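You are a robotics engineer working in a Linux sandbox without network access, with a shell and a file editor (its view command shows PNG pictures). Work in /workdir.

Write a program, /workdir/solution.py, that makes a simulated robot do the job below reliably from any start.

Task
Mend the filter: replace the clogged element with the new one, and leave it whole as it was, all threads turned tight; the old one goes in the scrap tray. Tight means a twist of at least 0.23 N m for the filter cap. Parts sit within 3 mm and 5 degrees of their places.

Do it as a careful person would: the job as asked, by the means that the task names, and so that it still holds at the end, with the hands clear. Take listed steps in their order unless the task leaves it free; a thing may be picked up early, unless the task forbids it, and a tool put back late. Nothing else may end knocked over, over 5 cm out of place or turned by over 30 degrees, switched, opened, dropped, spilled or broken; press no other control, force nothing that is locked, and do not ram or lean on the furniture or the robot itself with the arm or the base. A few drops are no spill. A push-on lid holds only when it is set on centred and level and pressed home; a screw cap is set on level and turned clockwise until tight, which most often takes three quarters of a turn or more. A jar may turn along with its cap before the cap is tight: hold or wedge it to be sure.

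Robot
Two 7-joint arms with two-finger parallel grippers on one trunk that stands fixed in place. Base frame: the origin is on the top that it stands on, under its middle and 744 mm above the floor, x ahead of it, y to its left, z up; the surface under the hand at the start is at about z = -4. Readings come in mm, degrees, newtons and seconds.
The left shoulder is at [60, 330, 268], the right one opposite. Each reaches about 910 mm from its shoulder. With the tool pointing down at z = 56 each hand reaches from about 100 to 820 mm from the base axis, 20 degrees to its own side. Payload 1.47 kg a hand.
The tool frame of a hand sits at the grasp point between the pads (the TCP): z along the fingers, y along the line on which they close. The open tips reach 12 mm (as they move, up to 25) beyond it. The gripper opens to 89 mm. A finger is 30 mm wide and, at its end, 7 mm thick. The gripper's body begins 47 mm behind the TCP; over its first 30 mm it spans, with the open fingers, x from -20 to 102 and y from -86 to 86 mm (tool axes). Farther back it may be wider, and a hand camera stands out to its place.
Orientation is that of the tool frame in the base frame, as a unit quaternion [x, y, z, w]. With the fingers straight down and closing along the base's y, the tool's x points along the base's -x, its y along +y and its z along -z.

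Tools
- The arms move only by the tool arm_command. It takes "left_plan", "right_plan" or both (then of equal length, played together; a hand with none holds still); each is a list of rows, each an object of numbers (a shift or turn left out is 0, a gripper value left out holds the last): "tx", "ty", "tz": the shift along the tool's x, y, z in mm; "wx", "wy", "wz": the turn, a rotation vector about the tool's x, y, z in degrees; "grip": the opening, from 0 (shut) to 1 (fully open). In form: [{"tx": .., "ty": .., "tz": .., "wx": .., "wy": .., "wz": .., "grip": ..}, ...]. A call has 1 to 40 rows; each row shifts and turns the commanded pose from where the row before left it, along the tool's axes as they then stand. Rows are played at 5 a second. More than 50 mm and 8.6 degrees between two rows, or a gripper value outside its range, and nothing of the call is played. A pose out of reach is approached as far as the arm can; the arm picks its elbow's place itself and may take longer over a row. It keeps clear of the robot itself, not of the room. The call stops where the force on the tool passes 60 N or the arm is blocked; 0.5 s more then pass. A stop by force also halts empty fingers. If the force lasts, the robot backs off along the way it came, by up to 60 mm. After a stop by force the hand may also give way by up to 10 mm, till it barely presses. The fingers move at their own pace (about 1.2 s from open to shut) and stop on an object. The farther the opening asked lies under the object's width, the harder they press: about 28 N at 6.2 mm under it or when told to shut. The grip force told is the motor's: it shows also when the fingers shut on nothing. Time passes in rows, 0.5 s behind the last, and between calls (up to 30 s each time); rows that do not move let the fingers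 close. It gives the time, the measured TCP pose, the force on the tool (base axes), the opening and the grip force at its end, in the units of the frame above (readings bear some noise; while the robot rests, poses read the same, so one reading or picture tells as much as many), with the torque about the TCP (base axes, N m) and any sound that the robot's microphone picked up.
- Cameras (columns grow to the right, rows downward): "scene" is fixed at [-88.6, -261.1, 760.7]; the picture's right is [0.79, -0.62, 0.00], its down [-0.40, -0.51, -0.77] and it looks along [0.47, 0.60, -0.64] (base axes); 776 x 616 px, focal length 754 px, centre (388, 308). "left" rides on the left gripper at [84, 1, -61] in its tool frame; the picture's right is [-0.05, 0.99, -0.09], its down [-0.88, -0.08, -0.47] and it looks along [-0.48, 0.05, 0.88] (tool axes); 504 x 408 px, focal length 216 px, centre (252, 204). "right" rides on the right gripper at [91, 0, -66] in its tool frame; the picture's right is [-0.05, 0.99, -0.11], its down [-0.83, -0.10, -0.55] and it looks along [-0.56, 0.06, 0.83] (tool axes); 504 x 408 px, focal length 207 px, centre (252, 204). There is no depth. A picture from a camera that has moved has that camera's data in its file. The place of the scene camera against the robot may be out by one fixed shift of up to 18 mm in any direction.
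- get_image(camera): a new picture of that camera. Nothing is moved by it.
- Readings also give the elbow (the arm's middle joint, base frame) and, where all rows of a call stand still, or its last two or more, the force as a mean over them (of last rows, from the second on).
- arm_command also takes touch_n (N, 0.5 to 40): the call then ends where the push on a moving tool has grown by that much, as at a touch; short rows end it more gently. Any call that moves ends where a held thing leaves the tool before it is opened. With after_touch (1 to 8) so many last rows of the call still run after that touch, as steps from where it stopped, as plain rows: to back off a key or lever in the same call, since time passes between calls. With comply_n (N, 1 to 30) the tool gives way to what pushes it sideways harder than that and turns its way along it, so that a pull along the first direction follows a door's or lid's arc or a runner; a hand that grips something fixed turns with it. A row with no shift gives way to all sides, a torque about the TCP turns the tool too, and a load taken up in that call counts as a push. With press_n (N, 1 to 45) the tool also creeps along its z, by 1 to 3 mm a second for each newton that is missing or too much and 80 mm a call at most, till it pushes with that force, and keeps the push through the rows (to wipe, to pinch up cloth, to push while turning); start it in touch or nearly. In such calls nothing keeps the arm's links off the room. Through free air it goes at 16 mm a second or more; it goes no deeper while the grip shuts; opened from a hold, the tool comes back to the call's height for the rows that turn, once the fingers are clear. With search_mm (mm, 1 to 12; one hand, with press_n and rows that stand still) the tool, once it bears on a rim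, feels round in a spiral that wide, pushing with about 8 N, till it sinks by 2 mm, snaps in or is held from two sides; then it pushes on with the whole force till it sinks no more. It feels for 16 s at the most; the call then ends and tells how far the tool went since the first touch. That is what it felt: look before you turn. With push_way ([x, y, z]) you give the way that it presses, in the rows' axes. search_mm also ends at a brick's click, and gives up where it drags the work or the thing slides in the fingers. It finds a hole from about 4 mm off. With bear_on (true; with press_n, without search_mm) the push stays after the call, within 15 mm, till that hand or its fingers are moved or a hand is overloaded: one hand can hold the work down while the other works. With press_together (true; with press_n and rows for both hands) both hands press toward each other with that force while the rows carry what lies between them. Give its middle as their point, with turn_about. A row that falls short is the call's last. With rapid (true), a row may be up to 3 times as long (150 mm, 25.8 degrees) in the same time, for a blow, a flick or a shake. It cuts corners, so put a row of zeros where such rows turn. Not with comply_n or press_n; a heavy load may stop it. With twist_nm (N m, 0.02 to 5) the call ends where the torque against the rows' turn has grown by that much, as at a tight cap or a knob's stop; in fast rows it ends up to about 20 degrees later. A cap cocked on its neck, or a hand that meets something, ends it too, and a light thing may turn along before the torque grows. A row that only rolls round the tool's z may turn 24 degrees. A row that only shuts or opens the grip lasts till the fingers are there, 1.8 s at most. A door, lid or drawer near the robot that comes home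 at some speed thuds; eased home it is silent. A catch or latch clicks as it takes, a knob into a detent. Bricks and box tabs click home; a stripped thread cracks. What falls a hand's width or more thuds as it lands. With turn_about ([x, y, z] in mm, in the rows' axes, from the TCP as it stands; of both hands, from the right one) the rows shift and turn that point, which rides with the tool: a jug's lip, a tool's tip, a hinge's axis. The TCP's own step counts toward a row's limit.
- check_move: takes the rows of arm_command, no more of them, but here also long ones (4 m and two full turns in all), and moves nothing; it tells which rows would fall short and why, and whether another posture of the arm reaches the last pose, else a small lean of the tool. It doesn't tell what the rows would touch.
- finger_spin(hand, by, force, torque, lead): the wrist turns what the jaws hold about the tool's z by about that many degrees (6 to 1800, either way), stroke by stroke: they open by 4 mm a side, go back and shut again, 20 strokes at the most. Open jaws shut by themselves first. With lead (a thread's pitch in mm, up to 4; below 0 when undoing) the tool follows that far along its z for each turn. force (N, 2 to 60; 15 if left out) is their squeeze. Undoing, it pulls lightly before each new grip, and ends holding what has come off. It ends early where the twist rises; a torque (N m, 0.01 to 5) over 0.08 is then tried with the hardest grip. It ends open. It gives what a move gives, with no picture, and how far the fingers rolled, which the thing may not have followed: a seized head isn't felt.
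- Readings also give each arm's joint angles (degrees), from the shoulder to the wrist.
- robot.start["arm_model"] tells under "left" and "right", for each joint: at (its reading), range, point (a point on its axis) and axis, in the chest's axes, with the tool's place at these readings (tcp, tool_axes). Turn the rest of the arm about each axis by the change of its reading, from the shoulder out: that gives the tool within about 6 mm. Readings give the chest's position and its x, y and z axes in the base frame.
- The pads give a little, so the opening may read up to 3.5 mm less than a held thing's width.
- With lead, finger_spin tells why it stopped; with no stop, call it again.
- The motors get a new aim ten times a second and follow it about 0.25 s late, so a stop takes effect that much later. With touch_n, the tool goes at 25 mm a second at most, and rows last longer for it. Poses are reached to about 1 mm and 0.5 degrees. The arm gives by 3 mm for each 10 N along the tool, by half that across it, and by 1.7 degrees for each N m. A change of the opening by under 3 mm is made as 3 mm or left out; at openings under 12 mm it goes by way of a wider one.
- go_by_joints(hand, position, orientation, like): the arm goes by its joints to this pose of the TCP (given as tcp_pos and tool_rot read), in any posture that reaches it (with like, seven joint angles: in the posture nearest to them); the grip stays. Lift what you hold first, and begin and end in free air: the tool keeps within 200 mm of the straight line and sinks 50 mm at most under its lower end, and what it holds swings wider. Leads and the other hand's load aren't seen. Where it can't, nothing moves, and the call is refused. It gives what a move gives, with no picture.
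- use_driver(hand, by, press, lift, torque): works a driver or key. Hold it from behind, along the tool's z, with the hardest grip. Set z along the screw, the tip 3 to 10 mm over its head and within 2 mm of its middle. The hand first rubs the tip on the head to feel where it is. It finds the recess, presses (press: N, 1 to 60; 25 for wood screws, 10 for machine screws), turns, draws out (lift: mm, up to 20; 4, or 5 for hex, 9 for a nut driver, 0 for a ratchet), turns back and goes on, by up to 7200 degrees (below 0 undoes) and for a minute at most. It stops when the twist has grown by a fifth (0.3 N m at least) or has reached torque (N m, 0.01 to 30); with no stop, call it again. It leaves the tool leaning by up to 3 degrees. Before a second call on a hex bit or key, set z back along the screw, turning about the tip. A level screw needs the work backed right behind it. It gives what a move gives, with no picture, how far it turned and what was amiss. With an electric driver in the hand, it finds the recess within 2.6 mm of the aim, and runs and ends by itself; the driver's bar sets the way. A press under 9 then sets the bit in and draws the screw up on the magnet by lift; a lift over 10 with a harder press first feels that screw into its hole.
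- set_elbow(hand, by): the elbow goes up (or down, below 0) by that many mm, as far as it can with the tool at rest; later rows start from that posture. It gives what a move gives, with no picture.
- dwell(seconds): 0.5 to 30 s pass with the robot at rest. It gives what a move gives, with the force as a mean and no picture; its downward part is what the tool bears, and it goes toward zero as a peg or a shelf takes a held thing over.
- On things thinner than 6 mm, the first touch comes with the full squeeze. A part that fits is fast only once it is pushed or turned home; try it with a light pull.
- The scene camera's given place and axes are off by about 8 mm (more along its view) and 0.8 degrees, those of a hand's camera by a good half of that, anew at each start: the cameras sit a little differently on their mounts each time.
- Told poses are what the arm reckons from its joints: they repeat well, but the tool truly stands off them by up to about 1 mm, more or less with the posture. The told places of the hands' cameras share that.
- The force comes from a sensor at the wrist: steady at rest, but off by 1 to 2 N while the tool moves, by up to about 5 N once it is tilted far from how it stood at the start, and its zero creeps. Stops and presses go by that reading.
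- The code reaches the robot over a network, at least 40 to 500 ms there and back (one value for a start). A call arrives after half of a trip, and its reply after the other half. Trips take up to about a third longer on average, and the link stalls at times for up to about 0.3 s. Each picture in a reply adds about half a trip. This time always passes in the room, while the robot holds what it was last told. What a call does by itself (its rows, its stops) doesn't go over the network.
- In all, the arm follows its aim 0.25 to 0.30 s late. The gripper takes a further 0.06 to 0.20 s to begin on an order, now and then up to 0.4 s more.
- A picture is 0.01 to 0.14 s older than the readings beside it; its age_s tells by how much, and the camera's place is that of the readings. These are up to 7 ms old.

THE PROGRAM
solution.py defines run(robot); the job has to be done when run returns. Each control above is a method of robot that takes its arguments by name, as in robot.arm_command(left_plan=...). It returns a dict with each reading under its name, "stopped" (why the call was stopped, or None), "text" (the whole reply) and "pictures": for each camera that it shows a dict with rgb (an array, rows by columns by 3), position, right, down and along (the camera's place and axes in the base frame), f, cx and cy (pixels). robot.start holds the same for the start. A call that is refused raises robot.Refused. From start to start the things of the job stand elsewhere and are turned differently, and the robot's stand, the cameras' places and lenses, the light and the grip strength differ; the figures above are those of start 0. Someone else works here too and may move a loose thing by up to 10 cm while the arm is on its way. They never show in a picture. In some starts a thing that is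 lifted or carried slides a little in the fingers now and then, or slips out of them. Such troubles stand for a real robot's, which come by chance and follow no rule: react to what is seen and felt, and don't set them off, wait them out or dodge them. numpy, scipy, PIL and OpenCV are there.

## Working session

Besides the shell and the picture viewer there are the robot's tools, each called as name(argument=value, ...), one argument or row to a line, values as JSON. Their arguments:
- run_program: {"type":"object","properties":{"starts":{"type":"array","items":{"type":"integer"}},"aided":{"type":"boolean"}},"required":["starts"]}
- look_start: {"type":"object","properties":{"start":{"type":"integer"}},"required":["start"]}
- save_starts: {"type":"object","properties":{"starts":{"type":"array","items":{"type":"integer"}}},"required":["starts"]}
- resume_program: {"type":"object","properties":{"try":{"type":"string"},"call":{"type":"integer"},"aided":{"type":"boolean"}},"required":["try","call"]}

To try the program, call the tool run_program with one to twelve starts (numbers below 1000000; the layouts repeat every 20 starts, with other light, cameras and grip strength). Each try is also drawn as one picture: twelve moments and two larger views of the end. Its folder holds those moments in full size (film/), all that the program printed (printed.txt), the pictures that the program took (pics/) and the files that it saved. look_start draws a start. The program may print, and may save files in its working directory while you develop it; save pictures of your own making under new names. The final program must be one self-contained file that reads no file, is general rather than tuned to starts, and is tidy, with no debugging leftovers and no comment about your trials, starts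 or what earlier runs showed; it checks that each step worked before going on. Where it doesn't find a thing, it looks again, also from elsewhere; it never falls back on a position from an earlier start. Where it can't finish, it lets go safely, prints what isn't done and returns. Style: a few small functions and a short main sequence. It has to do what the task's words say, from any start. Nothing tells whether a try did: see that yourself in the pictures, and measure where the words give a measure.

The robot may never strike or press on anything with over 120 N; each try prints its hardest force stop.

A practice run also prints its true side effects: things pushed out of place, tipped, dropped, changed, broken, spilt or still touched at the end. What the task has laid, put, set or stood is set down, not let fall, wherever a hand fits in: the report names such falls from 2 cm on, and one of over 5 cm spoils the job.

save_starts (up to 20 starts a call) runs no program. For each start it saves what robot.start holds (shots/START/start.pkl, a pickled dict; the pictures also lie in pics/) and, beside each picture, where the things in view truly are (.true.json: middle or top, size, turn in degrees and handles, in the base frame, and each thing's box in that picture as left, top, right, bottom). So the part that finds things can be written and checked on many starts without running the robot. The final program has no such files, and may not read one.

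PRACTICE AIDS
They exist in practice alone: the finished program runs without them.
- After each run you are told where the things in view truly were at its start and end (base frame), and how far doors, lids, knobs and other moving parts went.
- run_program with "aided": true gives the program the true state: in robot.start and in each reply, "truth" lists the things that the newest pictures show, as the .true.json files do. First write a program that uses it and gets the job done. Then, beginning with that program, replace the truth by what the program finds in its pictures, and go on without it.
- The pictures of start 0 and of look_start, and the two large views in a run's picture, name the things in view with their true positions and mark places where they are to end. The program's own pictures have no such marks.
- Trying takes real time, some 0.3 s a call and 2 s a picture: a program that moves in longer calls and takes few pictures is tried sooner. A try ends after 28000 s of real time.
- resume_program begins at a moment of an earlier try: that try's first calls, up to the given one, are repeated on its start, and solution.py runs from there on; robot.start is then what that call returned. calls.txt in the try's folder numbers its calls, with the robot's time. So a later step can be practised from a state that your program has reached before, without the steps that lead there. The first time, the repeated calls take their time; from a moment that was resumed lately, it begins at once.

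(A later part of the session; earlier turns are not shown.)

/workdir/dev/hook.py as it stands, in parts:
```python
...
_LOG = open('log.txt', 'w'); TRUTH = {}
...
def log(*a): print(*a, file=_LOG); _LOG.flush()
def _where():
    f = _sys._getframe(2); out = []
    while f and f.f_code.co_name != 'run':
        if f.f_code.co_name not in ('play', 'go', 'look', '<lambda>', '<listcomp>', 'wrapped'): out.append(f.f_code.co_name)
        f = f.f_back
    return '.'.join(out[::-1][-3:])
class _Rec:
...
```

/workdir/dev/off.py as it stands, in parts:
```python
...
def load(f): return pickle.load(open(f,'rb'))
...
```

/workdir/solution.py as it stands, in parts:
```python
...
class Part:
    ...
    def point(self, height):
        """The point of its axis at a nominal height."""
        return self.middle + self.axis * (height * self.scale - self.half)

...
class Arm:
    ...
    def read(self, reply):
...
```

```bash
cd /workdir && cat src/70_find.py src/80_handle.py
```

```text
# ---------------------------------------------------------------- looking for things

def survey(arm):
    """Pictures of the whole table, each time from somewhat other places."""
    arm.rise(max(400 - arm.pos[2], 0), step=25)
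    views = []
    for place in ((480, -150, 400), (330, -190, 400), (330, 0, 400), (300, 160, 390)):
        place = place + RANDOM.uniform(-20, 20, 3) * [1, 1, 0]
        arm.go(np.r_[place, arm.azimuth(place) + 130, 12 + RANDOM.uniform(-5, 5)])
        if not arm.hold:
            arm.grip(OPEN)
        views.append(arm.look())
    return views


def inspect(arm, bench, part):
    """Close pictures of a part from up to three sides."""
    views, azimuth = [], arm.azimuth(part.middle)
    for side in np.copysign(120, arm.yaw - arm.azimuth(arm.pos)) * np.array([1, 0, -1]):
        choices = np.array(list(product((0, -20, 20), (0, -15, 15, -30, 30, -45, 45), (0, 40, 80, 140))))
        poses = [aim(part.middle, azimuth + side + turn, lean, UP * (part.drop + 80 + back)) for turn, lean, back in choices]
        costs = effort(arm, bench, poses) + abs(choices) @ [0.02, 0, 0.02]
        if costs.min() < 15:
            approach(arm, bench, poses, costs)
            arm.grip(OPEN)
            views.append(arm.look())
    if not views:
        raise Mishap(f"the {part.name} is out of reach")
    return views


def settled(views, bench, part):
    """A part that seems to stand upright on the table or on its seat does so exactly."""
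    if part.tilt > 5:
        return part
    rests = [z for z in (bench.top + part.half, bench.seated(part).middle[2]) if abs(z - part.middle[2]) < 2.5]
    return refine(views, part.at(np.r_[part.middle[:2], rests or part.middle[2]]), loose=False)


def locate(arm, bench, part):
    """Measure where a part is; search the whole table if it isn't where it was."""
    for _ in range(3):
        lost = part.middle is None
        if lost:
            views = survey(arm)
            bench.find_tray(views)
            part.move_to(bench.search(views, part))
        views = bench.screened(inspect(arm, bench, part), part)
        guesses = [part]
        if lost:
            near = best_match(views, part, part.middle + RANDOM.normal(0, 5, (3000, 3)), unit(RANDOM.normal(0, 1, (3000, 3))))
            guesses = [guess.at(guess.middle, sign * guess.axis) for guess in (part, near) for sign in (1, -1)]
        found = best_fit(views, guesses)
        if agreement(views, found) > 0.45:
            return part.move_to(settled(views, bench, found))
        part.middle = None
    raise Mishap(f"the {part.name} isn't to be found")


def calibrate(views, cap, top):
    """Fit the cap's axis and size together with the error of the camera's mount."""
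    def model(x):
        views[0].camera.error = x[3:]
        scale = cap.scale + x[2]
        return cap.at(np.r_[cap.middle[:2] + x[:2], top - scale * (CAP.height - CAP.body / 2)], UP, scale)

    cap = model(np.zeros(9))
    cap = best_match(views, cap, cap.middle + RANDOM.normal(0, 6, (500, 3)) * [1, 1, 0], UP, loose=False)
    return fit(views, model, [10, 10, 0.05, 5, 5, 5, 0.3, 0.3, 0.3], (16, 14, 12, 10, 8, 6, 4, 3, 2, 2, 2))


def measure_filter(arm, bench):
    """Find the filter's axis and size, and the camera's true place, from all round the cap."""
    head = bench.cap.point(CAP.height)
    head[2] = feel(arm, bench, head + 8 * UP)
    views = []
    for yaw, aside, above in ((-120, 0, 130), (-120, -5, 45), (-120, 90, 55), (0, 90, 55), (0, -5, 45),
                              (0, 0, 130), (120, 0, 130), (120, 90, 55), (120, -5, 45)):
        pose = aim(head, arm.azimuth(head) + yaw, 0, [aside, 0, above])
        way = route(arm, bench, pose)
        if arm.reaches(way):
            arm.go(*way)
            views.append(arm.look())
    scale = (head[2] - bench.top) / (CAP.seat - THREAD + CAP.height)
    cap = calibrate(views, bench.cap.at(head, UP, scale), head[2])
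    if agreement(views, cap) < 0.5 or abs(cap.scale - scale) > 0.05:
        raise Mishap("the cap doesn't look as it should")
    bench.set_filter(cap)


def take_stock(arm, bench):
    """Find the table, the filter, the new element and the tray."""
    arm.camera.error = np.zeros(6)
    views = survey(arm)
    bench.chart(views)
    middles = CELLS[~bench.bulky] + UP * (bench.top + CAP.seat - THREAD + CAP.body / 2)
    bench.set_filter(best_match(views, bench.cap, middles, UP, loose=False))
    bench.new.move_to(bench.search(views, bench.new))
    bench.top = feel(arm, bench, handy_places(arm, bench, bench.cap.middle, 70)[0])
    measure_filter(arm, bench)
    bench.chart(views)
    bench.new.move_to(bench.search(views, bench.new))
    return True


# ---------------------------------------------------------------- handling the parts

def tilt_left(upright):
    """The quarter turns by which a held part still lies over when the hand sets it down."""
    return next(tilt for tilt in (0, 90, -90, 180, -180) if -38 <= upright - tilt <= 70)


def grasp(part, yaw, lean):
    """The hand pose that takes a part. A leaning hand takes a disc or the cap's head with its pads' corners."""
    reach, upright = tip_reach(part.width), wrap(lean + part.pitch(yaw))
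    if part.shape is ELEMENT:
        return aim(part.point(ELEMENT.pinch) if part.tilt < 45 else part.middle, yaw, lean, [0, 0, reach - 12])
    flat = upright if abs(upright) < 135 else wrap(upright, 180)
    return aim(part.point(part.shape.pinch), yaw, lean, [-12 * np.clip(flat / 15, -1, 1), 0, reach - 3.5])


def grasps(arm, part, leans=LEANS):
    """All hand poses whose fingers close across the part's axis."""
    azimuth = arm.azimuth(part.middle)
    yaws = [*YAWS] if length(part.axis[:2]) < 0.1 else wrap(heading(part.axis) - azimuth + np.array([0, 180]))
    return [grasp(part, azimuth + yaw, lean) for yaw in yaws if abs(yaw) < 160 for lean in leans]


def handy_places(arm, bench, near, margin, without=None):
    """Free places on the table, the nearest and easiest to reach first."""
    places = bench.free_places(margin, without)
    if not len(places):
        raise Mishap("there is no free place on the table")
    costs = strain(arm, np.c_[places + 40 * UP, arm.azimuth(places), np.zeros(len(places))]) + length(places - near) / 200
    return places[np.argsort(costs)]


def close_on(arm, bench, part, pose):
    """Come down round the part and shut the fingers on it."""
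    arm.grip(part.width + 20)
    above = aim(pose[:3] + 6 * UP, *pose[3:], 12 * UP)
    arm.go(above, step=5, touch_n=5) or arm.go(pose, step=3, touch_n=5)
    if length(arm.pos - pose[:3]) > 2.5:
        bench.snags.append(pose)
        raise Mishap(f"the hand met something on its way to the {part.name}")
    if not arm.grips(part):
        raise Mishap(f"the {part.name} isn't between the fingers")


def pick(arm, bench, part, target):
    """Take a part so that it can be stood upright, and so that the arm reaches the target with it."""
    poses = grasps(arm, part)
    costs = effort(arm, bench, poses, part.width + 20, part)
    costs += [abs(tilt_left(wrap(lean + part.pitch(yaw)))) / 15 for *_, yaw, lean in poses]
    if target and part.tilt < 1:
        there = {lean: effort(arm, bench, grasps(arm, target, [lean]), part.width + 14, part).min() for lean in LEANS}
        costs += [there[lean] for *_, lean in poses]
    close_on(arm, bench, part, approach(arm, bench, poses, costs))
    middle = arm.rot.inv().apply(part.middle - arm.pos) * [1, 0, 1]
    arm.hold = Hold(part, middle, wrap(arm.lean + part.pitch(arm.yaw)), exact=part.tilt < 1)


def check_hold(arm):
    """Look at the part in the fingers; returns the picture, with the part covered."""
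    hold = arm.hold
    if not arm.grips(hold.part):
        raise Mishap(f"the {hold.part.name} slipped out")
    view = arm.look()
    believed = hold.placed(view.tcp, view.rot)
    seen = best_fit([view], [Hold(hold.part, hold.middle + [x, 0, z], hold.upright + turn).placed(view.tcp, view.rot)
                             for x, z, turn in product((0, -5, 5), (0, -5, 5), (0, -15, 15))])
    upright = wrap(arm.lean + seen.pitch(arm.yaw))
    if (length(view.project(seen.middle) - view.project(believed.middle)) > 3
            or length(seen.middle - believed.middle) > 4 or abs(wrap(upright - hold.upright)) > 5):
        if agreement([view], seen) > max(0.45, agreement([view], believed) + 0.15):
            arm.hold = Hold(hold.part, view.rot.inv().apply(seen.middle - view.tcp) * [1, 0, 1], upright)
            raise Mishap(f"the {hold.part.name} slid in the fingers")
    return view.cover([believed.surface(2)])


def lower(arm, pose):
    """Lower the held part toward a pose till it rests; returns how far above the pose that was."""
    if not arm.go(raised(pose, 20), step=5, touch_n=6):
        if length(arm.pos[:2] - pose[:2]) > 0.7:
            arm.go(raised(pose, 20))
        if not arm.go(raised(pose, -12), step=2, touch_n=7):
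            raise Mishap(f"the {arm.hold.part.name} found no rest")
    return arm.pos[2] - pose[2]


def release(arm):
    part = arm.hold.part
    part.move_to(arm.hold.placed(arm.pos, arm.rot))
    arm.hold = None
    arm.grip(arm.opening + 14)
    arm.go(aim(arm.pos + 20 * UP, arm.yaw, arm.lean, 20 * UP), step=8)


def set_down(arm, bench, pose):
    if lower(arm, pose) > 8:
        bench.snags.append(pose)
        raise Mishap(f"something is in the way of the {arm.hold.part.name}")
    release(arm)


def set_aside(arm, bench):
    """Set the held part on a free place, as upright as it can be; if it lies over, with room to turn it further."""
    hold, tilt = arm.hold, tilt_left(arm.hold.upright)
    part = hold.part
    height = part.radius if abs(tilt) == 90 else part.half if tilt == 0 else part.shape.height * part.scale - part.half
    places = handy_places(arm, bench, arm.pos, part.radius + 50, part)
    places = places[:400:8] if tilt or abs(hold.upright) > 35 else places[:30]
    poses, *later = ([aim(place + UP * height, arm.azimuth(place) + yaw, lean, hold.middle) for place in places for yaw in YAWS]
                     for lean in ([hold.upright - tilt, min(LEANS), max(LEANS)] if tilt else [hold.upright]))
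    costs = sum(effort(arm, bench, some, part.width + 20, part) for some in (poses, *later)) + np.linspace(0, 0.5, len(poses))
    pose = approach(arm, bench, poses, costs)
    check_hold(arm)
    set_down(arm, bench, pose)


def carry_to(arm, bench, target):
    """Bring the held part upright over its target; returns the hand's pose there."""
    hold = arm.hold
    poses = [aim(target.middle, arm.azimuth(target.middle) + yaw, hold.upright, hold.middle) for yaw in YAWS]
    return approach(arm, bench, poses, effort(arm, bench, poses, hold.part.width + 14, hold.part))


# ---------------------------------------------------------------- the steps; each returns true once it is done

def park(arm, bench, part):
    """Stand a part on the table."""
    if not arm.hold:
        locate(arm, bench, part)
        if part.tilt < 1 and abs(part.point(0)[2] - bench.top) < 1:
            return True
        pick(arm, bench, part, None)
    set_aside(arm, bench)


def scrap(arm, bench, part):
    """Put a part in the scrap tray."""
    def target():
        return part.at(bench.tray[0] + UP * part.half)

    if not arm.hold:
        locate(arm, bench, part)
        if tray_depth(part.surface(), *bench.tray).min() > 0 and part.middle[2] - part.drop < bench.tray[0][2] + 4:
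            return True
        pick(arm, bench, part, target())
    if not arm.hold.exact:
        return set_aside(arm, bench)
    planned = target()
    pose = carry_to(arm, bench, planned)
    if not bench.find_tray([check_hold(arm)]):
        bench.find_tray(survey(arm))
    elif length(target().middle - planned.middle) < 20:
        set_down(arm, bench, pose)


def install(arm, bench, part, under=None):
    """Set a part on its seat in the filter."""
    target = bench.seated(part)
    if not arm.hold:
        locate(arm, bench, part)
        if part.tilt < 1 and length(part.middle - target.middle) < 2.5:
            return True
        pick(arm, bench, part, target)
    if not arm.hold.exact:
        return set_aside(arm, bench)
    pose = carry_to(arm, bench, target)
    check_hold(arm)
    if lower(arm, pose) > 2.3:
        arm.play([{}] * 3, press_n=8, search_mm=4, push_way=arm.rot.inv().apply(-UP).tolist())
    if arm.pos[2] - pose[2] > 2.3:
        arm.hold.exact = False
        raise Mishap(f"the {part.name} didn't go home")
    release(arm)


def take_head(arm, bench, yaw):
    """Grip the head of the cap on the filter, with the wrist wound to one side."""
    pose = grasp(bench.cap, arm.azimuth(bench.cap.middle) + yaw, 0)
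    pose[:2] = bench.housing.middle[:2]
    if length(arm.pos - pose[:3]) < 5:
        arm.grip(bench.cap.width + 20)
        arm.roll(arm.yaw - pose[3])
        arm.go(pose)
        if not arm.grips(bench.cap):
            raise Mishap("the cap isn't between the fingers")
    else:
        close_on(arm, bench, bench.cap, approach(arm, bench, [pose], [0]))


def turn_cap(arm, bench, by, step, twist):
    """Turn the gripped cap along its thread; true if the twist grew by this much."""
    start = arm.pos[2]
    stopped = arm.roll(by, step, PITCH, twist_nm=twist)
    bench.cap.middle = bench.cap.middle + UP * (arm.pos[2] - start)
    return stopped


def unscrew(arm, bench):
    """Turn the cap stroke by stroke till it follows a light pull; ends holding it."""
    for _ in range(8):
        take_head(arm, bench, -120)
        if turn_cap(arm, bench, -240, 20, 2.0):
            raise Mishap("the cap doesn't turn")
        middle = arm.rot.inv().apply(bench.cap.middle - arm.pos) * [1, 0, 1]
        if not arm.rise(10, step=2, touch_n=6):
            arm.hold = Hold(bench.cap, middle, 0.0)
            return True


def screw_on(arm, bench):
    """Turn the cap down till it begins to bind, then slowly till it is tight."""
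    for _ in range(8):
        take_head(arm, bench, 120)
        if turn_cap(arm, bench, 240, 12, 0.12):
            break
    take_head(arm, bench, 120)
    for _ in range(25):
        if turn_cap(arm, bench, 8, 0.5, max(TIGHT - max(arm.twist, 0), 0.05)):
            break
    else:
        raise Mishap("the cap doesn't get tight")
    arm.grip(bench.cap.width + 20)
    arm.rise(40)
    return bench.seated(bench.cap).point(CAP.height)[2] - feel(arm, bench, bench.cap.point(CAP.height)) > THREAD - 3
```

```bash
cd /workdir && cat src/90_run.py dev/hook.py dev/off.py dev/pk.py dev/t4.py; ls runs | tail -30
```

```text
# ---------------------------------------------------------------- the job

def regain(arm):
    """After a mishap: note a part that is no longer held, and free the fingers if they hold nothing."""
    if arm.hold and not arm.grips(arm.hold.part):
        arm.hold.part.middle, arm.hold = None, None
    if not arm.hold:
        arm.grip(arm.opening + 14)


def persist(arm, bench, step, *parts):
    """Repeat a step till it is done; false if that doesn't come about."""
    for _ in range(14):
        try:
            if step(arm, bench, *parts):
                return True
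        except (Mishap, arm.robot.Refused) as trouble:
            print(f"Trying again: {trouble}")
            regain(arm)
    return False


def withdraw(arm, bench):
    """Set down what is held, let go and lift the hand clear."""
    if arm.hold:
        set_aside(arm, bench)
    arm.rise(max(300 - arm.pos[2], 0), step=25)
    arm.grip(OPEN)
    return True


def run(robot):
    arm, bench = Arm(robot), Bench()
    park_left_arm(robot)
    steps = [("find the filter, the new element and the tray", take_stock),
             ("unscrew the cap", unscrew),
             ("take off the cap", park, bench.cap),
             ("take off the retainer", park, bench.retainer),
             ("take off the strainer", park, bench.strainer),
             ("put the clogged element in the scrap tray", scrap, bench.old),
             ("fit the new element", install, bench.new),
             ("refit the strainer", install, bench.strainer),
             ("refit the retainer", install, bench.retainer),
             ("set the cap on", install, bench.cap),
             ("screw the cap tight", screw_on)]
    while steps and persist(arm, bench, *steps[0][1:]):
        steps.pop(0)
    persist(arm, bench, withdraw)
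    print("Not done: " + "; ".join(step[0] for step in steps) if steps else "The filter is mended.")

# ---- dev recorder
import pickle as _pk, sys as _sys, time as _time
_LOG = open('log.txt', 'w'); TRUTH = {}
np.set_printoptions(precision=2, suppress=True, linewidth=200)
def log(*a): print(*a, file=_LOG); _LOG.flush()
def _where():
    f = _sys._getframe(2); out = []
    while f and f.f_code.co_name != 'run':
        if f.f_code.co_name not in ('play', 'go', 'look', '<lambda>', '<listcomp>', 'wrapped'): out.append(f.f_code.co_name)
        f = f.f_back
    return '.'.join(out[::-1][-3:])
class _Rec:
    def __init__(s, robot):
        s._r = robot; s.start = robot.start; s.Refused = robot.Refused; s.n = 0; s.last = robot.start; s._upd(robot.start)
        _pk.dump({k: v for k, v in robot.start.items()}, open('start.pk', 'wb'))
    def _upd(s, r):
        for o in r.get('truth', []): TRUTH[o['name']] = o
    def __getattr__(s, name):
        def call(**k):
            r = getattr(s._r, name)(**k); s.n += 1; s._upd(r); w = _where()
            if name == 'get_image':
                p = dict(r['pictures'][k['camera']]); p.update(truth=dict(TRUTH), width=s.last['right_gripper_width'], side=k['camera'], tcp=np.array(s.last['right_tcp_pos']), rot=s.last['right_tool_rot'])
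                _pk.dump(p, open(f'{s.n:03d}_{w}.pkl', 'wb')); log(s.n, w, 'PIC')
            elif name == 'check_move': log(s.n, w, 'CHECK', r['text'][:200].replace('\n', ' '))
            else:
                s.last = r
                extra = {k: str(v)[:150] for k, v in r.items() if not k.startswith(('left_', 'right_', 'chest', 'stopped in', 'right joints', 'left joints')) and k not in ('t', 'text', 'pictures', 'truth', 'stopped', 'arm_model')}
                log(s.n, w, 't', r['t'], r['right_tcp_pos'], 'F', r['right_force'], 'Tz', r['right_wrist_torque'][2], 'w', r['right_gripper_width'], r['right_gripper_force'], 'j', np.round(r['right_joint angles']).astype(int).tolist(), (r['stopped'] or '')[:60], extra or '')
            return r
        return call
_run = run
def run(robot):
    _run(_Rec(robot))
import pickle,glob,sys,types
src=''.join(open(f).read() for f in sorted(glob.glob('/workdir/src/*.py')))
exec(src)
def load(f): return pickle.load(open(f,'rb'))
def old_camera(d):
    ps=[load(f) for f in sorted(glob.glob(d+'/*.pkl'))]
    ps=[p for p in ps if p['side']=='right']
    c=types.SimpleNamespace()
    c.place=np.median([Rotation.from_quat(p['rot']).inv().apply(p['position']-p['tcp']) for p in ps],0)
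    c.axes=np.median([Rotation.from_quat(p['rot']).inv().apply([p['right'],p['down'],p['along']]) for p in ps],0)
    c.table=np.median(ps[0]['rgb'][:180].reshape(-1,3),0).astype(np.float32); c.error=np.zeros(6)
    return c
def overlay(view, parts, box=(140,70,360,310), sc=3, extra=None, label=''):
    im=np.clip((view.rgb/1.6)**.7*255,0,255).astype(np.uint8)
    im=cv2.resize(im[box[1]:box[3],box[0]:box[2]],None,fx=sc,fy=sc,interpolation=cv2.INTER_CUBIC)
    m=cv2.resize(view.clear[box[1]:box[3],box[0]:box[2]],None,fx=sc,fy=sc,interpolation=cv2.INTER_NEAREST).astype(np.uint8)
    cv2.drawContours(im,cv2.findContours(m,cv2.RETR_LIST,cv2.CHAIN_APPROX_NONE)[0],-1,(0,120,255),1)
    for part in parts:
        P,_,k=edges(part,view.eye)
        for uv,kk in zip((view.project(P)-box[:2]+.5)*sc-.5,k):
            if kk>=0: cv2.circle(im,tuple(uv.round().astype(int).tolist()),1,(0,255,0) if kk else (255,255,0),-1)
    if extra is not None:
        for uv in (view.project(extra)-box[:2]+.5)*sc-.5: cv2.circle(im,tuple(uv.round().astype(int).tolist()),1,(255,0,255),-1)
    cv2.putText(im,label,(3,14),0,.5,(255,255,0),1)
    return im
def sheet(ims,cols,out='/workdir/pics/t.png'):
    while len(ims)%cols: ims=ims+[ims[0]*0]
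    cv2.imwrite(out,np.vstack([np.hstack(ims[i:i+cols]) for i in range(0,len(ims),cols)])[:,:,::-1])
np.set_printoptions(precision=2,suppress=True,linewidth=200)
class FakeRobot:
    def __init__(s,d): s.start=load(d+'/start.pk')
def camera_of(d): return Arm(FakeRobot(d)).camera
import sys,pickle,glob,numpy as np,os
from PIL import Image, ImageDraw
# usage: pk.py out cols scale x0 y0 x1 y1 globs...
out, cols, sc = sys.argv[1], int(sys.argv[2]), float(sys.argv[3]); box=tuple(map(int,sys.argv[4:8])); fs = [f for g in sys.argv[8:] for f in sorted(glob.glob('runs/'+g+'*.pkl'))]
w,h=int((box[2]-box[0])*sc),int((box[3]-box[1])*sc)
W=Image.new('RGB',(w*cols,h*((len(fs)+cols-1)//cols)))
for i,f in enumerate(fs):
    a=pickle.load(open(f,'rb'))['rgb']; a=(255*(a/255.)**float(os.environ.get('G',1))).astype(np.uint8)
    im=Image.fromarray(a).crop(box).resize((w,h),Image.LANCZOS); ImageDraw.Draw(im).text((3,3),f[5:-4],fill=(255,255,0))
    W.paste(im,(w*(i%cols),h*(i//cols)))
W.save(out)
exec(open('/workdir/dev/off.py').read())
import time
ims=[]
for d in sorted(glob.glob('/workdir/runs/'+sys.argv[1]+'*')):
    cam=camera_of(d); ps=[load(f) for f in sorted(glob.glob(d+'/0*.pkl'))[:4]]
    views=[View(p,cam,p['width']) for p in ps]; T=ps[-1]['truth']
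    t=time.time(); b=Bench(); b.chart(views); t1=time.time()
    M=CELLS[~b.bulky]+UP*105; b.set_filter(best_match(views,b.cap,M,UP,False)); t2=time.time()
    b.new.move_to(b.search(views,b.new)); t3=time.time()
    lk=lambda p: likeness(views,p,p.middle[None],p.axis[None])
    c2=best_match(views,b.cap,M[length(M-b.cap.middle)>70],UP,False)
    h=b.heights(); bk=b.bulky.copy(); b.bulky|=length(CELLS-b.new.middle*[1,1,0])<60; n2=b.search(views,b.new)
    print(d[-7:],'tray',b.tray[0][:2]-T['diesel scrap']['top'][:2],wrap(b.tray[1]-T['diesel scrap']['yaw'],180),'cap',(b.cap.middle-T['filter cap']['centre']).round(),lk(b.cap),lk(c2),'new',(b.new.middle-T['new element']['centre']).round(),round(b.new.tilt),lk(b.new),lk(n2),(n2.middle-b.cap.middle).round(),np.diff([t,t1,t2,t3]))
    im=np.dstack([b.bare*120+np.sqrt(h)*7,b.bare*120+np.sqrt(h)*9*~bk,b.bare*120]).astype(np.uint8)
    o=T['leaflet']; box=cv2.boxPoints((o['centre'][:2],o['size'][:2],o['yaw'])); cv2.polylines(im,[cell_of(np.c_[box,[0]*4])],True,(0,100,255))
    ims.append(cv2.resize(im,None,fx=1.9,fy=1.9,interpolation=cv2.INTER_NEAREST))
sheet(ims,4)
002_start0
003_start0
004_start0
005_start0
006_start0
007_start21
007_start33
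008_start21
009_start23
009_start24
009_start26
009_start31
009_start32
009_start33
009_start35
010_start0
010_start1
010_start11
010_start12
010_start13
010_start15
010_start17
010_start2
010_start3
010_start4
010_start6
010_start9
```

```bash
cd /workdir && cat src/*.py dev/hook.py > solution.py && python -c "import solution" && python - <<'E'
import pickle,glob
p=pickle.load(open(sorted(glob.glob('runs/010_start0/0*.pkl'))[3],'rb'))
for k,v in p['truth'].items(): print(k,v)
E
```

```text
new element {'name': 'new element', 'centre': [270.0, 303.0, 32.0], 'size': [51.0, 51.0, 73.0], 'yaw': -62.0, 'tilt': 0, 'foot_top_z': [-4.0, 68.0]}
filter cap {'name': 'filter cap', 'centre': [290.0, 160.0, 103.0], 'size': [74.0, 74.0, 93.0], 'yaw': 177.0, 'tilt': 0, 'foot_top_z': [57.0, 149.0]}
diesel scrap {'name': 'diesel scrap', 'top': [379.0, 22.0, 0.0], 'size': [158.0, 118.0], 'yaw': -79.0}
scrap tray {'name': 'scrap tray', 'centre': [379.0, 22.0, 8.0], 'size': [164.0, 124.0, 24.0], 'yaw': -79.0, 'tilt': 0, 'foot_top_z': [-4.0, 20.0]}
leaflet {'name': 'leaflet', 'centre': [578.0, 256.0, 121.0], 'size': [397.0, 182.0, 251.0], 'yaw': -94.0, 'tilt': 0, 'foot_top_z': [-4.0, 246.0]}
```

View /workdir/start0/pics/000_scene.png

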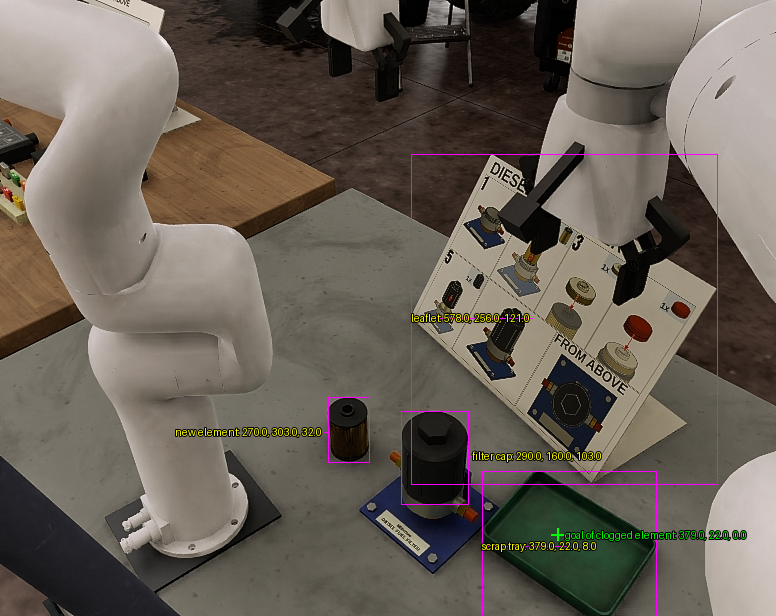

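```bash
cd /workdir && python - <<'E'
s=open('dev/hook.py').read()
s=s.replace("_run = run\n","""_NAMES = {'cap': 'filter cap'}
def _true(part):
    for k, o in TRUTH.items():
        if part.name in k and 'centre' in o: return o
def _say(tag, part, *more):
    o = _true(part)
    if part.middle is None: return log('##', tag, part.name, None)
    log('##', tag, part.name, 'foot', part.point(0), 'tilt %.1f s %.3f' % (part.tilt, part.scale), *more, '| true', o and (o['centre'][:2], o['foot_top_z'], o['tilt']))
def _wrap(name, after):
    f = globals()[name]
    def wrapped(*a, **k):
        r = f(*a, **k); after(r, *a); return r
    globals()[name] = wrapped
_wrap('agreement', lambda r, views, part: _say('agree ' + _where(), part, 'A %.2f' % r))
_wrap('locate', lambda r, arm, bench, part: _say('located', part))
_wrap('take_stock', lambda r, arm, bench: (_say('stock', bench.cap, 'top', bench.top, 'cam', arm.camera.error), _say('stock', bench.new)))
_wrap('lower', lambda r, arm, pose: log('## lower', round(r, 2), arm.pos - pose[:3]))
_wrap('feel', lambda r, *a: log('## feel', round(r, 2)))
_print = print
def print(*a): _print(*a); log('!!', *a)
_run = run
""")
open('dev/hook.py','w').write(s)
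E
cat src/*.py dev/hook.py > solution.py && python -c "import solution"; rm -f log.txt
```

```text
(no output)
```

run_program(
  starts=[0,2,12,33],
  aided=true,
)

```text
start 0: the program crashed; ended at 3 s after 1 calls; force stops 0; side effects: none; picture: runs/011_start0/film.png
truly, at the start (base frame, mm): new element middle [270.0, 303.0, 32.0], turned -62.0 degrees; filter cap middle [290.0, 160.0, 103.0], turned 177.0 degrees; diesel scrap top [379.0, 22.0, 0.0], turned -79.0 degrees; scrap tray middle [379.0, 22.0, 8.0], turned -79.0 degrees; leaflet middle [578.0, 256.0, 121.0], turned -94.0 degrees
truly, at the end (base frame, mm): new element middle [270.0, 303.0, 32.0], turned -62.0 degrees; filter cap middle [290.0, 160.0, 103.0], turned 177.0 degrees; diesel scrap top [379.0, 22.0, 0.0], turned -79.0 degrees; scrap tray middle [379.0, 22.0, 8.0], turned -79.0 degrees; leaflet middle [578.0, 256.0, 121.0], turned -94.0 degrees
Traceback (most recent call last):
  File "solution.py", line 1094, in run
    _run(_Rec(robot))
    ~~~~^^^^^^^^^^^^^
  File "solution.py", line 1025, in run
    park_left_arm(robot)
    ~~~~~~~~~~~~~^^^^^^^
  File "solution.py", line 602, in park_left_arm
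    robot.go_by_joints(hand="left", position=place, orientation=attitude(180).as_quat().tolist(),
    ~~~~~~~~~~~~~~~~~~^^^^^^^^^^^^^^^^^^^^^^^^^^^^^^^^^^^^^^^^^^^^^^^^^^^^^^^^^^^^^^^^^^^^^^^^^^^
  File "solution.py", line 1069, in call
    log(s.n, w, 't', r['t'], r['right_tcp_pos'], 'F', r['right_force'], 'Tz', r['right_wrist_torque'][2], 'w', r['right_gripper_width'], r['right_gripper_force'], 'j', np.round(r['right_joint angles']).astype(int).tolist(), (r['stopped'] or '')[:60], extra or '')
    ~~~^^^^^^^^^^^^^^^^^^^^^^^^^^^^^^^^^^^^^^^^^^^^^^^^^^^^^^^^^^^^^^^^^^^^^^^^^^^^^^^^^^^^^^^^^^^^^^^^^^^^^^^^^^^^^^^^^^^^^^^^^^^^^^^^^^^^^^^^^^^^^^^^^^^^^^^^^^^^^^^^^^^^^^^^^^^^^^^^^^^^^^^^^^^^^^^^^^^^^^^^^^^^^^^^^^^^^^^^^^^^^^^^^^^^^^^^^^^^^^^^^^^^^^^^^^^^^^^^
  File "solution.py", line 1046, in log
    def log(*a): print(*a, file=_LOG); _LOG.flush()
                 ~~~~~^^^^^^^^^^^^^^^
TypeError: print() got an unexpected keyword argument 'file'

start 2: the program crashed; ended at 6 s after 1 calls; force stops 0; side effects: none; picture: runs/011_start2/film.png
truly, at the start (base frame, mm): new element middle [248.0, 217.0, 35.0], turned -62.0 degrees; filter cap middle [240.0, 88.0, 114.0], turned 160.0 degrees; diesel scrap top [170.0, -172.0, -2.0], turned -129.0 degrees; leaflet middle [549.0, -45.0, 122.0], turned -79.0 degrees
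truly, at the end (base frame, mm): new element middle [248.0, 217.0, 35.0], turned -62.0 degrees; filter cap middle [240.0, 88.0, 114.0], turned 160.0 degrees; diesel scrap top [170.0, -172.0, -2.0], turned -129.0 degrees; leaflet middle [549.0, -45.0, 122.0], turned -79.0 degrees
Traceback (most recent call last):
  File "solution.py", line 1094, in run
    _run(_Rec(robot))
    ~~~~^^^^^^^^^^^^^
  File "solution.py", line 1025, in run
    park_left_arm(robot)
    ~~~~~~~~~~~~~^^^^^^^
  File "solution.py", line 602, in park_left_arm
    robot.go_by_joints(hand="left", position=place, orientation=attitude(180).as_quat().tolist(),
    ~~~~~~~~~~~~~~~~~~^^^^^^^^^^^^^^^^^^^^^^^^^^^^^^^^^^^^^^^^^^^^^^^^^^^^^^^^^^^^^^^^^^^^^^^^^^^
  File "solution.py", line 1069, in call
    log(s.n, w, 't', r['t'], r['right_tcp_pos'], 'F', r['right_force'], 'Tz', r['right_wrist_torque'][2], 'w', r['right_gripper_width'], r['right_gripper_force'], 'j', np.round(r['right_joint angles']).astype(int).tolist(), (r['stopped'] or '')[:60], extra or '')
    ~~~^^^^^^^^^^^^^^^^^^^^^^^^^^^^^^^^^^^^^^^^^^^^^^^^^^^^^^^^^^^^^^^^^^^^^^^^^^^^^^^^^^^^^^^^^^^^^^^^^^^^^^^^^^^^^^^^^^^^^^^^^^^^^^^^^^^^^^^^^^^^^^^^^^^^^^^^^^^^^^^^^^^^^^^^^^^^^^^^^^^^^^^^^^^^^^^^^^^^^^^^^^^^^^^^^^^^^^^^^^^^^^^^^^^^^^^^^^^^^^^^^^^^^^^^^^^^^^^^
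  File "solution.py", line 1046, in log
    def log(*a): print(*a, file=_LOG); _LOG.flush()
                 ~~~~~^^^^^^^^^^^^^^^
TypeError: print() got an unexpected keyword argument 'file'

start 12: the program crashed; ended at 3 s after 1 calls; force stops 0; side effects: none; picture: runs/011_start12/film.png
truly, at the start (base frame, mm): new element middle [237.0, 343.0, 30.0], turned 118.0 degrees; filter cap middle [250.0, 160.0, 99.0], turned -79.0 degrees; diesel scrap top [140.0, 42.0, -3.0], turned -77.0 degrees; leaflet middle [526.0, 207.0, 133.0], turned -64.0 degrees
truly, at the end (base frame, mm): new element middle [237.0, 343.0, 30.0], turned 118.0 degrees; filter cap middle [250.0, 160.0, 99.0], turned -79.0 degrees; diesel scrap top [140.0, 42.0, -3.0], turned -77.0 degrees; leaflet middle [526.0, 207.0, 133.0], turned -64.0 degrees
Traceback (most recent call last):
  File "solution.py", line 1094, in run
    _run(_Rec(robot))
    ~~~~^^^^^^^^^^^^^
  File "solution.py", line 1025, in run
    park_left_arm(robot)
    ~~~~~~~~~~~~~^^^^^^^
  File "solution.py", line 602, in park_left_arm
    robot.go_by_joints(hand="left", position=place, orientation=attitude(180).as_quat().tolist(),
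    ~~~~~~~~~~~~~~~~~~^^^^^^^^^^^^^^^^^^^^^^^^^^^^^^^^^^^^^^^^^^^^^^^^^^^^^^^^^^^^^^^^^^^^^^^^^^^
  File "solution.py", line 1069, in call
    log(s.n, w, 't', r['t'], r['right_tcp_pos'], 'F', r['right_force'], 'Tz', r['right_wrist_torque'][2], 'w', r['right_gripper_width'], r['right_gripper_force'], 'j', np.round(r['right_joint angles']).astype(int).tolist(), (r['stopped'] or '')[:60], extra or '')
    ~~~^^^^^^^^^^^^^^^^^^^^^^^^^^^^^^^^^^^^^^^^^^^^^^^^^^^^^^^^^^^^^^^^^^^^^^^^^^^^^^^^^^^^^^^^^^^^^^^^^^^^^^^^^^^^^^^^^^^^^^^^^^^^^^^^^^^^^^^^^^^^^^^^^^^^^^^^^^^^^^^^^^^^^^^^^^^^^^^^^^^^^^^^^^^^^^^^^^^^^^^^^^^^^^^^^^^^^^^^^^^^^^^^^^^^^^^^^^^^^^^^^^^^^^^^^^^^^^^^
  File "solution.py", line 1046, in log
    def log(*a): print(*a, file=_LOG); _LOG.flush()
                 ~~~~~^^^^^^^^^^^^^^^
TypeError: print() got an unexpected keyword argument 'file'

start 33: the program crashed; ended at 6 s after 1 calls; force stops 0; side effects: none; picture: runs/011_start33/film.png
truly, at the start (base frame, mm): new element middle [178.0, 124.0, 38.0], turned 15.0 degrees; filter cap middle [243.0, 20.0, 113.0], turned 31.0 degrees; diesel scrap top [118.0, -168.0, 3.0], turned -94.0 degrees; leaflet middle [523.0, 116.0, 130.0], turned -107.0 degrees
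truly, at the end (base frame, mm): new element middle [178.0, 124.0, 38.0], turned 15.0 degrees; filter cap middle [243.0, 20.0, 113.0], turned 31.0 degrees; diesel scrap top [118.0, -168.0, 3.0], turned -94.0 degrees
Traceback (most recent call last):
  File "solution.py", line 1094, in run
    _run(_Rec(robot))
    ~~~~^^^^^^^^^^^^^
  File "solution.py", line 1025, in run
    park_left_arm(robot)
    ~~~~~~~~~~~~~^^^^^^^
  File "solution.py", line 602, in park_left_arm
    robot.go_by_joints(hand="left", position=place, orientation=attitude(180).as_quat().tolist(),
    ~~~~~~~~~~~~~~~~~~^^^^^^^^^^^^^^^^^^^^^^^^^^^^^^^^^^^^^^^^^^^^^^^^^^^^^^^^^^^^^^^^^^^^^^^^^^^
  File "solution.py", line 1069, in call
    log(s.n, w, 't', r['t'], r['right_tcp_pos'], 'F', r['right_force'], 'Tz', r['right_wrist_torque'][2], 'w', r['right_gripper_width'], r['right_gripper_force'], 'j', np.round(r['right_joint angles']).astype(int).tolist(), (r['stopped'] or '')[:60], extra or '')
    ~~~^^^^^^^^^^^^^^^^^^^^^^^^^^^^^^^^^^^^^^^^^^^^^^^^^^^^^^^^^^^^^^^^^^^^^^^^^^^^^^^^^^^^^^^^^^^^^^^^^^^^^^^^^^^^^^^^^^^^^^^^^^^^^^^^^^^^^^^^^^^^^^^^^^^^^^^^^^^^^^^^^^^^^^^^^^^^^^^^^^^^^^^^^^^^^^^^^^^^^^^^^^^^^^^^^^^^^^^^^^^^^^^^^^^^^^^^^^^^^^^^^^^^^^^^^^^^^^^^
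  File "solution.py", line 1046, in log
    def log(*a): print(*a, file=_LOG); _LOG.flush()
                 ~~~~~^^^^^^^^^^^^^^^
TypeError: print() got an unexpected keyword argument 'file'
```

```bash
cd /workdir && python - <<'E'
s=open('dev/hook.py').read()
s=s.replace("def log(*a): print(*a, file=_LOG); _LOG.flush()","_print = print\ndef log(*a): _print(*a, file=_LOG); _LOG.flush()")
s=s.replace("_print = print\ndef print","def print")
s=s.replace("    _run(_Rec(robot))\n","""    try: _run(_Rec(robot))
    except Exception as e:
        import traceback; log(traceback.format_exc()); _print('CRASH', repr(e)[:200])
""")
open('dev/hook.py','w').write(s)
E
cat src/*.py dev/hook.py > solution.py && python -c "import solution"; rm -f log.txt; rm -rf runs/011_*
```

```text
(no output)
```

run_program(
  starts=[0,2,12,33],
  aided=true,
)

```text
start 0: the program ran to its end; ended at 464 s after 295 calls; force stops 0; side effects: none; picture: runs/012_start0/film.png
truly, at the start (base frame, mm): new element middle [270.0, 303.0, 32.0], turned -62.0 degrees; filter cap middle [290.0, 160.0, 103.0], turned 177.0 degrees; diesel scrap top [379.0, 22.0, 0.0], turned -79.0 degrees; scrap tray middle [379.0, 22.0, 8.0], turned -79.0 degrees; leaflet middle [578.0, 256.0, 121.0], turned -94.0 degrees
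truly, at the end (base frame, mm): new element middle [270.0, 303.0, 32.0], turned -62.0 degrees; strainer middle [460.0, -129.0, 4.0], turned -106.0 degrees; filter cap middle [200.0, 10.0, 42.0], turned -59.0 degrees; clogged element middle [381.0, 26.0, 36.0], turned -54.0 degrees; diesel scrap top [380.0, 23.0, 0.0], turned -79.0 degrees; leaflet middle [578.0, 256.0, 121.0], turned -94.0 degrees; scrap tray middle [380.0, 23.0, 8.0], turned -79.0 degrees
solution.py:422: RuntimeWarning: overflow encountered in multiply
  return CELL * cv2.distanceTransform((~mask).astype(np.uint8), cv2.DIST_L2, 5)
Trying again: the arm fell short
Trying again: the arm fell short
Trying again: the arm fell short
Trying again: the arm fell short
Trying again: the arm fell short
Trying again: the arm fell short
Trying again: the arm fell short
Trying again: the arm fell short
Trying again: the arm fell short
Trying again: the arm fell short
Trying again: the arm fell short
Trying again: the arm fell short
Trying again: the arm fell short
Trying again: the arm fell short
Not done: fit the new element; refit the strainer; refit the retainer; set the cap on; screw the cap tight

start 2: the program ran to its end; ended at 369 s after 522 calls; force stops 0; side effects: diesel retainer is still touched; picture: runs/012_start2/film.png
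truly, at the start (base frame, mm): new element middle [248.0, 217.0, 35.0], turned -62.0 degrees; filter cap middle [240.0, 88.0, 114.0], turned 160.0 degrees; diesel scrap top [170.0, -172.0, -2.0], turned -129.0 degrees; leaflet middle [549.0, -45.0, 122.0], turned -79.0 degrees
truly, at the end (base frame, mm): new element middle [248.0, 217.0, 35.0], turned -62.0 degrees; strainer middle [240.0, 88.0, 123.0], turned -90.0 degrees; retainer middle [390.0, -370.0, 1.0], turned 3.0 degrees; filter cap middle [340.0, -69.0, 46.0], turned -74.0 degrees; clogged element middle [240.0, 88.0, 79.0], turned -90.0 degrees; diesel scrap top [170.0, -172.0, -2.0], turned -129.0 degrees; scrap tray middle [170.0, -172.0, 6.0], turned -129.0 degrees; leaflet middle [549.0, -45.0, 122.0], turned -79.0 degrees
solution.py:422: RuntimeWarning: overflow encountered in multiply
  return CELL * cv2.distanceTransform((~mask).astype(np.uint8), cv2.DIST_L2, 5)
Trying again: stopped in row 22 (right hand): the held thing left the tool; the commanded pose is now the measured one
Trying again: there is no pose in reach
Trying again: there is no pose in reach
Trying again: there is no pose in reach
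Trying again: there is no pose in reach
Trying again: there is no pose in reach
Trying again: there is no pose in reach
Trying again: there is no pose in reach
Trying again: there is no pose in reach
Trying again: there is no pose in reach
Trying again: there is no pose in reach
Trying again: there is no pose in reach
Trying again: there is no pose in reach
Trying again: there is no pose in reach
Trying again: there is no pose in reach
Trying again: there is no pose in reach
Trying again: there is no pose in reach
Trying again: there is no pose in reach
Trying again: there is no pose in reach
Trying again: there is no pose in reach
Trying again: there is no pose in reach
Trying again: there is no pose in reach
Trying again: there is no pose in reach
Trying again: there is no pose in reach
Trying again: there is no pose in reach
Trying again: there is no pose in reach
Trying again: there is no pose in reach
Trying again: there is no pose in reach
Not done: take off the retainer; take off the strainer; put the clogged element in the scrap tray; fit the new element; refit the strainer; refit the retainer; set the cap on; screw the cap tight

start 12: the program ran to its end; ended at 544 s after 469 calls; force stops 0; side effects: none; picture: runs/012_start12/film.png
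truly, at the start (base frame, mm): new element middle [237.0, 343.0, 30.0], turned 118.0 degrees; filter cap middle [250.0, 160.0, 99.0], turned -79.0 degrees; diesel scrap top [140.0, 42.0, -3.0], turned -77.0 degrees; leaflet middle [526.0, 207.0, 133.0], turned -64.0 degrees
truly, at the end (base frame, mm): new element middle [237.0, 343.0, 30.0], turned 118.0 degrees; retainer middle [380.0, -110.0, -1.0], turned -128.0 degrees; filter cap middle [320.0, 11.0, 40.0], turned -95.0 degrees; clogged element middle [140.0, 41.0, 34.0], turned -115.0 degrees; diesel scrap top [140.0, 42.0, -3.0], turned -77.0 degrees; scrap tray middle [140.0, 42.0, 5.0], turned -77.0 degrees; leaflet middle [526.0, 207.0, 133.0], turned -64.0 degrees
solution.py:422: RuntimeWarning: overflow encountered in multiply
  return CELL * cv2.distanceTransform((~mask).astype(np.uint8), cv2.DIST_L2, 5)
Trying again: a surface isn't where it seemed to be
Trying again: there is no pose in reach
Trying again: there is no pose in reach
Trying again: there is no pose in reach
Trying again: there is no pose in reach
Trying again: there is no pose in reach
Trying again: there is no pose in reach
Trying again: there is no pose in reach
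Trying again: there is no pose in reach
Trying again: there is no pose in reach
Trying again: there is no pose in reach
Trying again: there is no pose in reach
Trying again: there is no pose in reach
Trying again: there is no pose in reach
Trying again: there is no pose in reach
Not done: fit the new element; refit the strainer; refit the retainer; set the cap on; screw the cap tight

start 33: the program ran to its end; ended at 559 s after 420 calls; force stops 0; side effects: none; picture: runs/012_start33/film.png
truly, at the start (base frame, mm): new element middle [178.0, 124.0, 38.0], turned 15.0 degrees; filter cap middle [243.0, 20.0, 113.0], turned 31.0 degrees; diesel scrap top [118.0, -168.0, 3.0], turned -94.0 degrees; leaflet middle [523.0, 116.0, 130.0], turned -107.0 degrees
truly, at the end (base frame, mm): new element middle [178.0, 124.0, 38.0], turned 15.0 degrees; strainer middle [421.0, -290.0, 8.0], turned -115.0 degrees; retainer middle [441.0, -189.0, 6.0], turned -176.0 degrees; filter cap middle [280.0, 191.0, 49.0], turned 155.0 degrees; clogged element middle [542.0, -209.0, 38.0], turned -137.0 degrees; diesel scrap top [118.0, -168.0, 3.0], turned -94.0 degrees; leaflet middle [523.0, 116.0, 130.0], turned -107.0 degrees
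solution.py:422: RuntimeWarning: overflow encountered in multiply
  return CELL * cv2.distanceTransform((~mask).astype(np.uint8), cv2.DIST_L2, 5)
Trying again: there is no pose in reach
Trying again: there is no pose in reach
Trying again: there is no pose in reach
Trying again: there is no pose in reach
Trying again: there is no pose in reach
Trying again: there is no pose in reach
Trying again: there is no pose in reach
Trying again: there is no pose in reach
Trying again: there is no pose in reach
Trying again: there is no pose in reach
Trying again: there is no pose in reach
Trying again: there is no pose in reach
Trying again: there is no pose in reach
Trying again: there is no pose in reach
Not done: put the clogged element in the scrap tray; fit the new element; refit the strainer; refit the retainer; set the cap on; screw the cap tight
```

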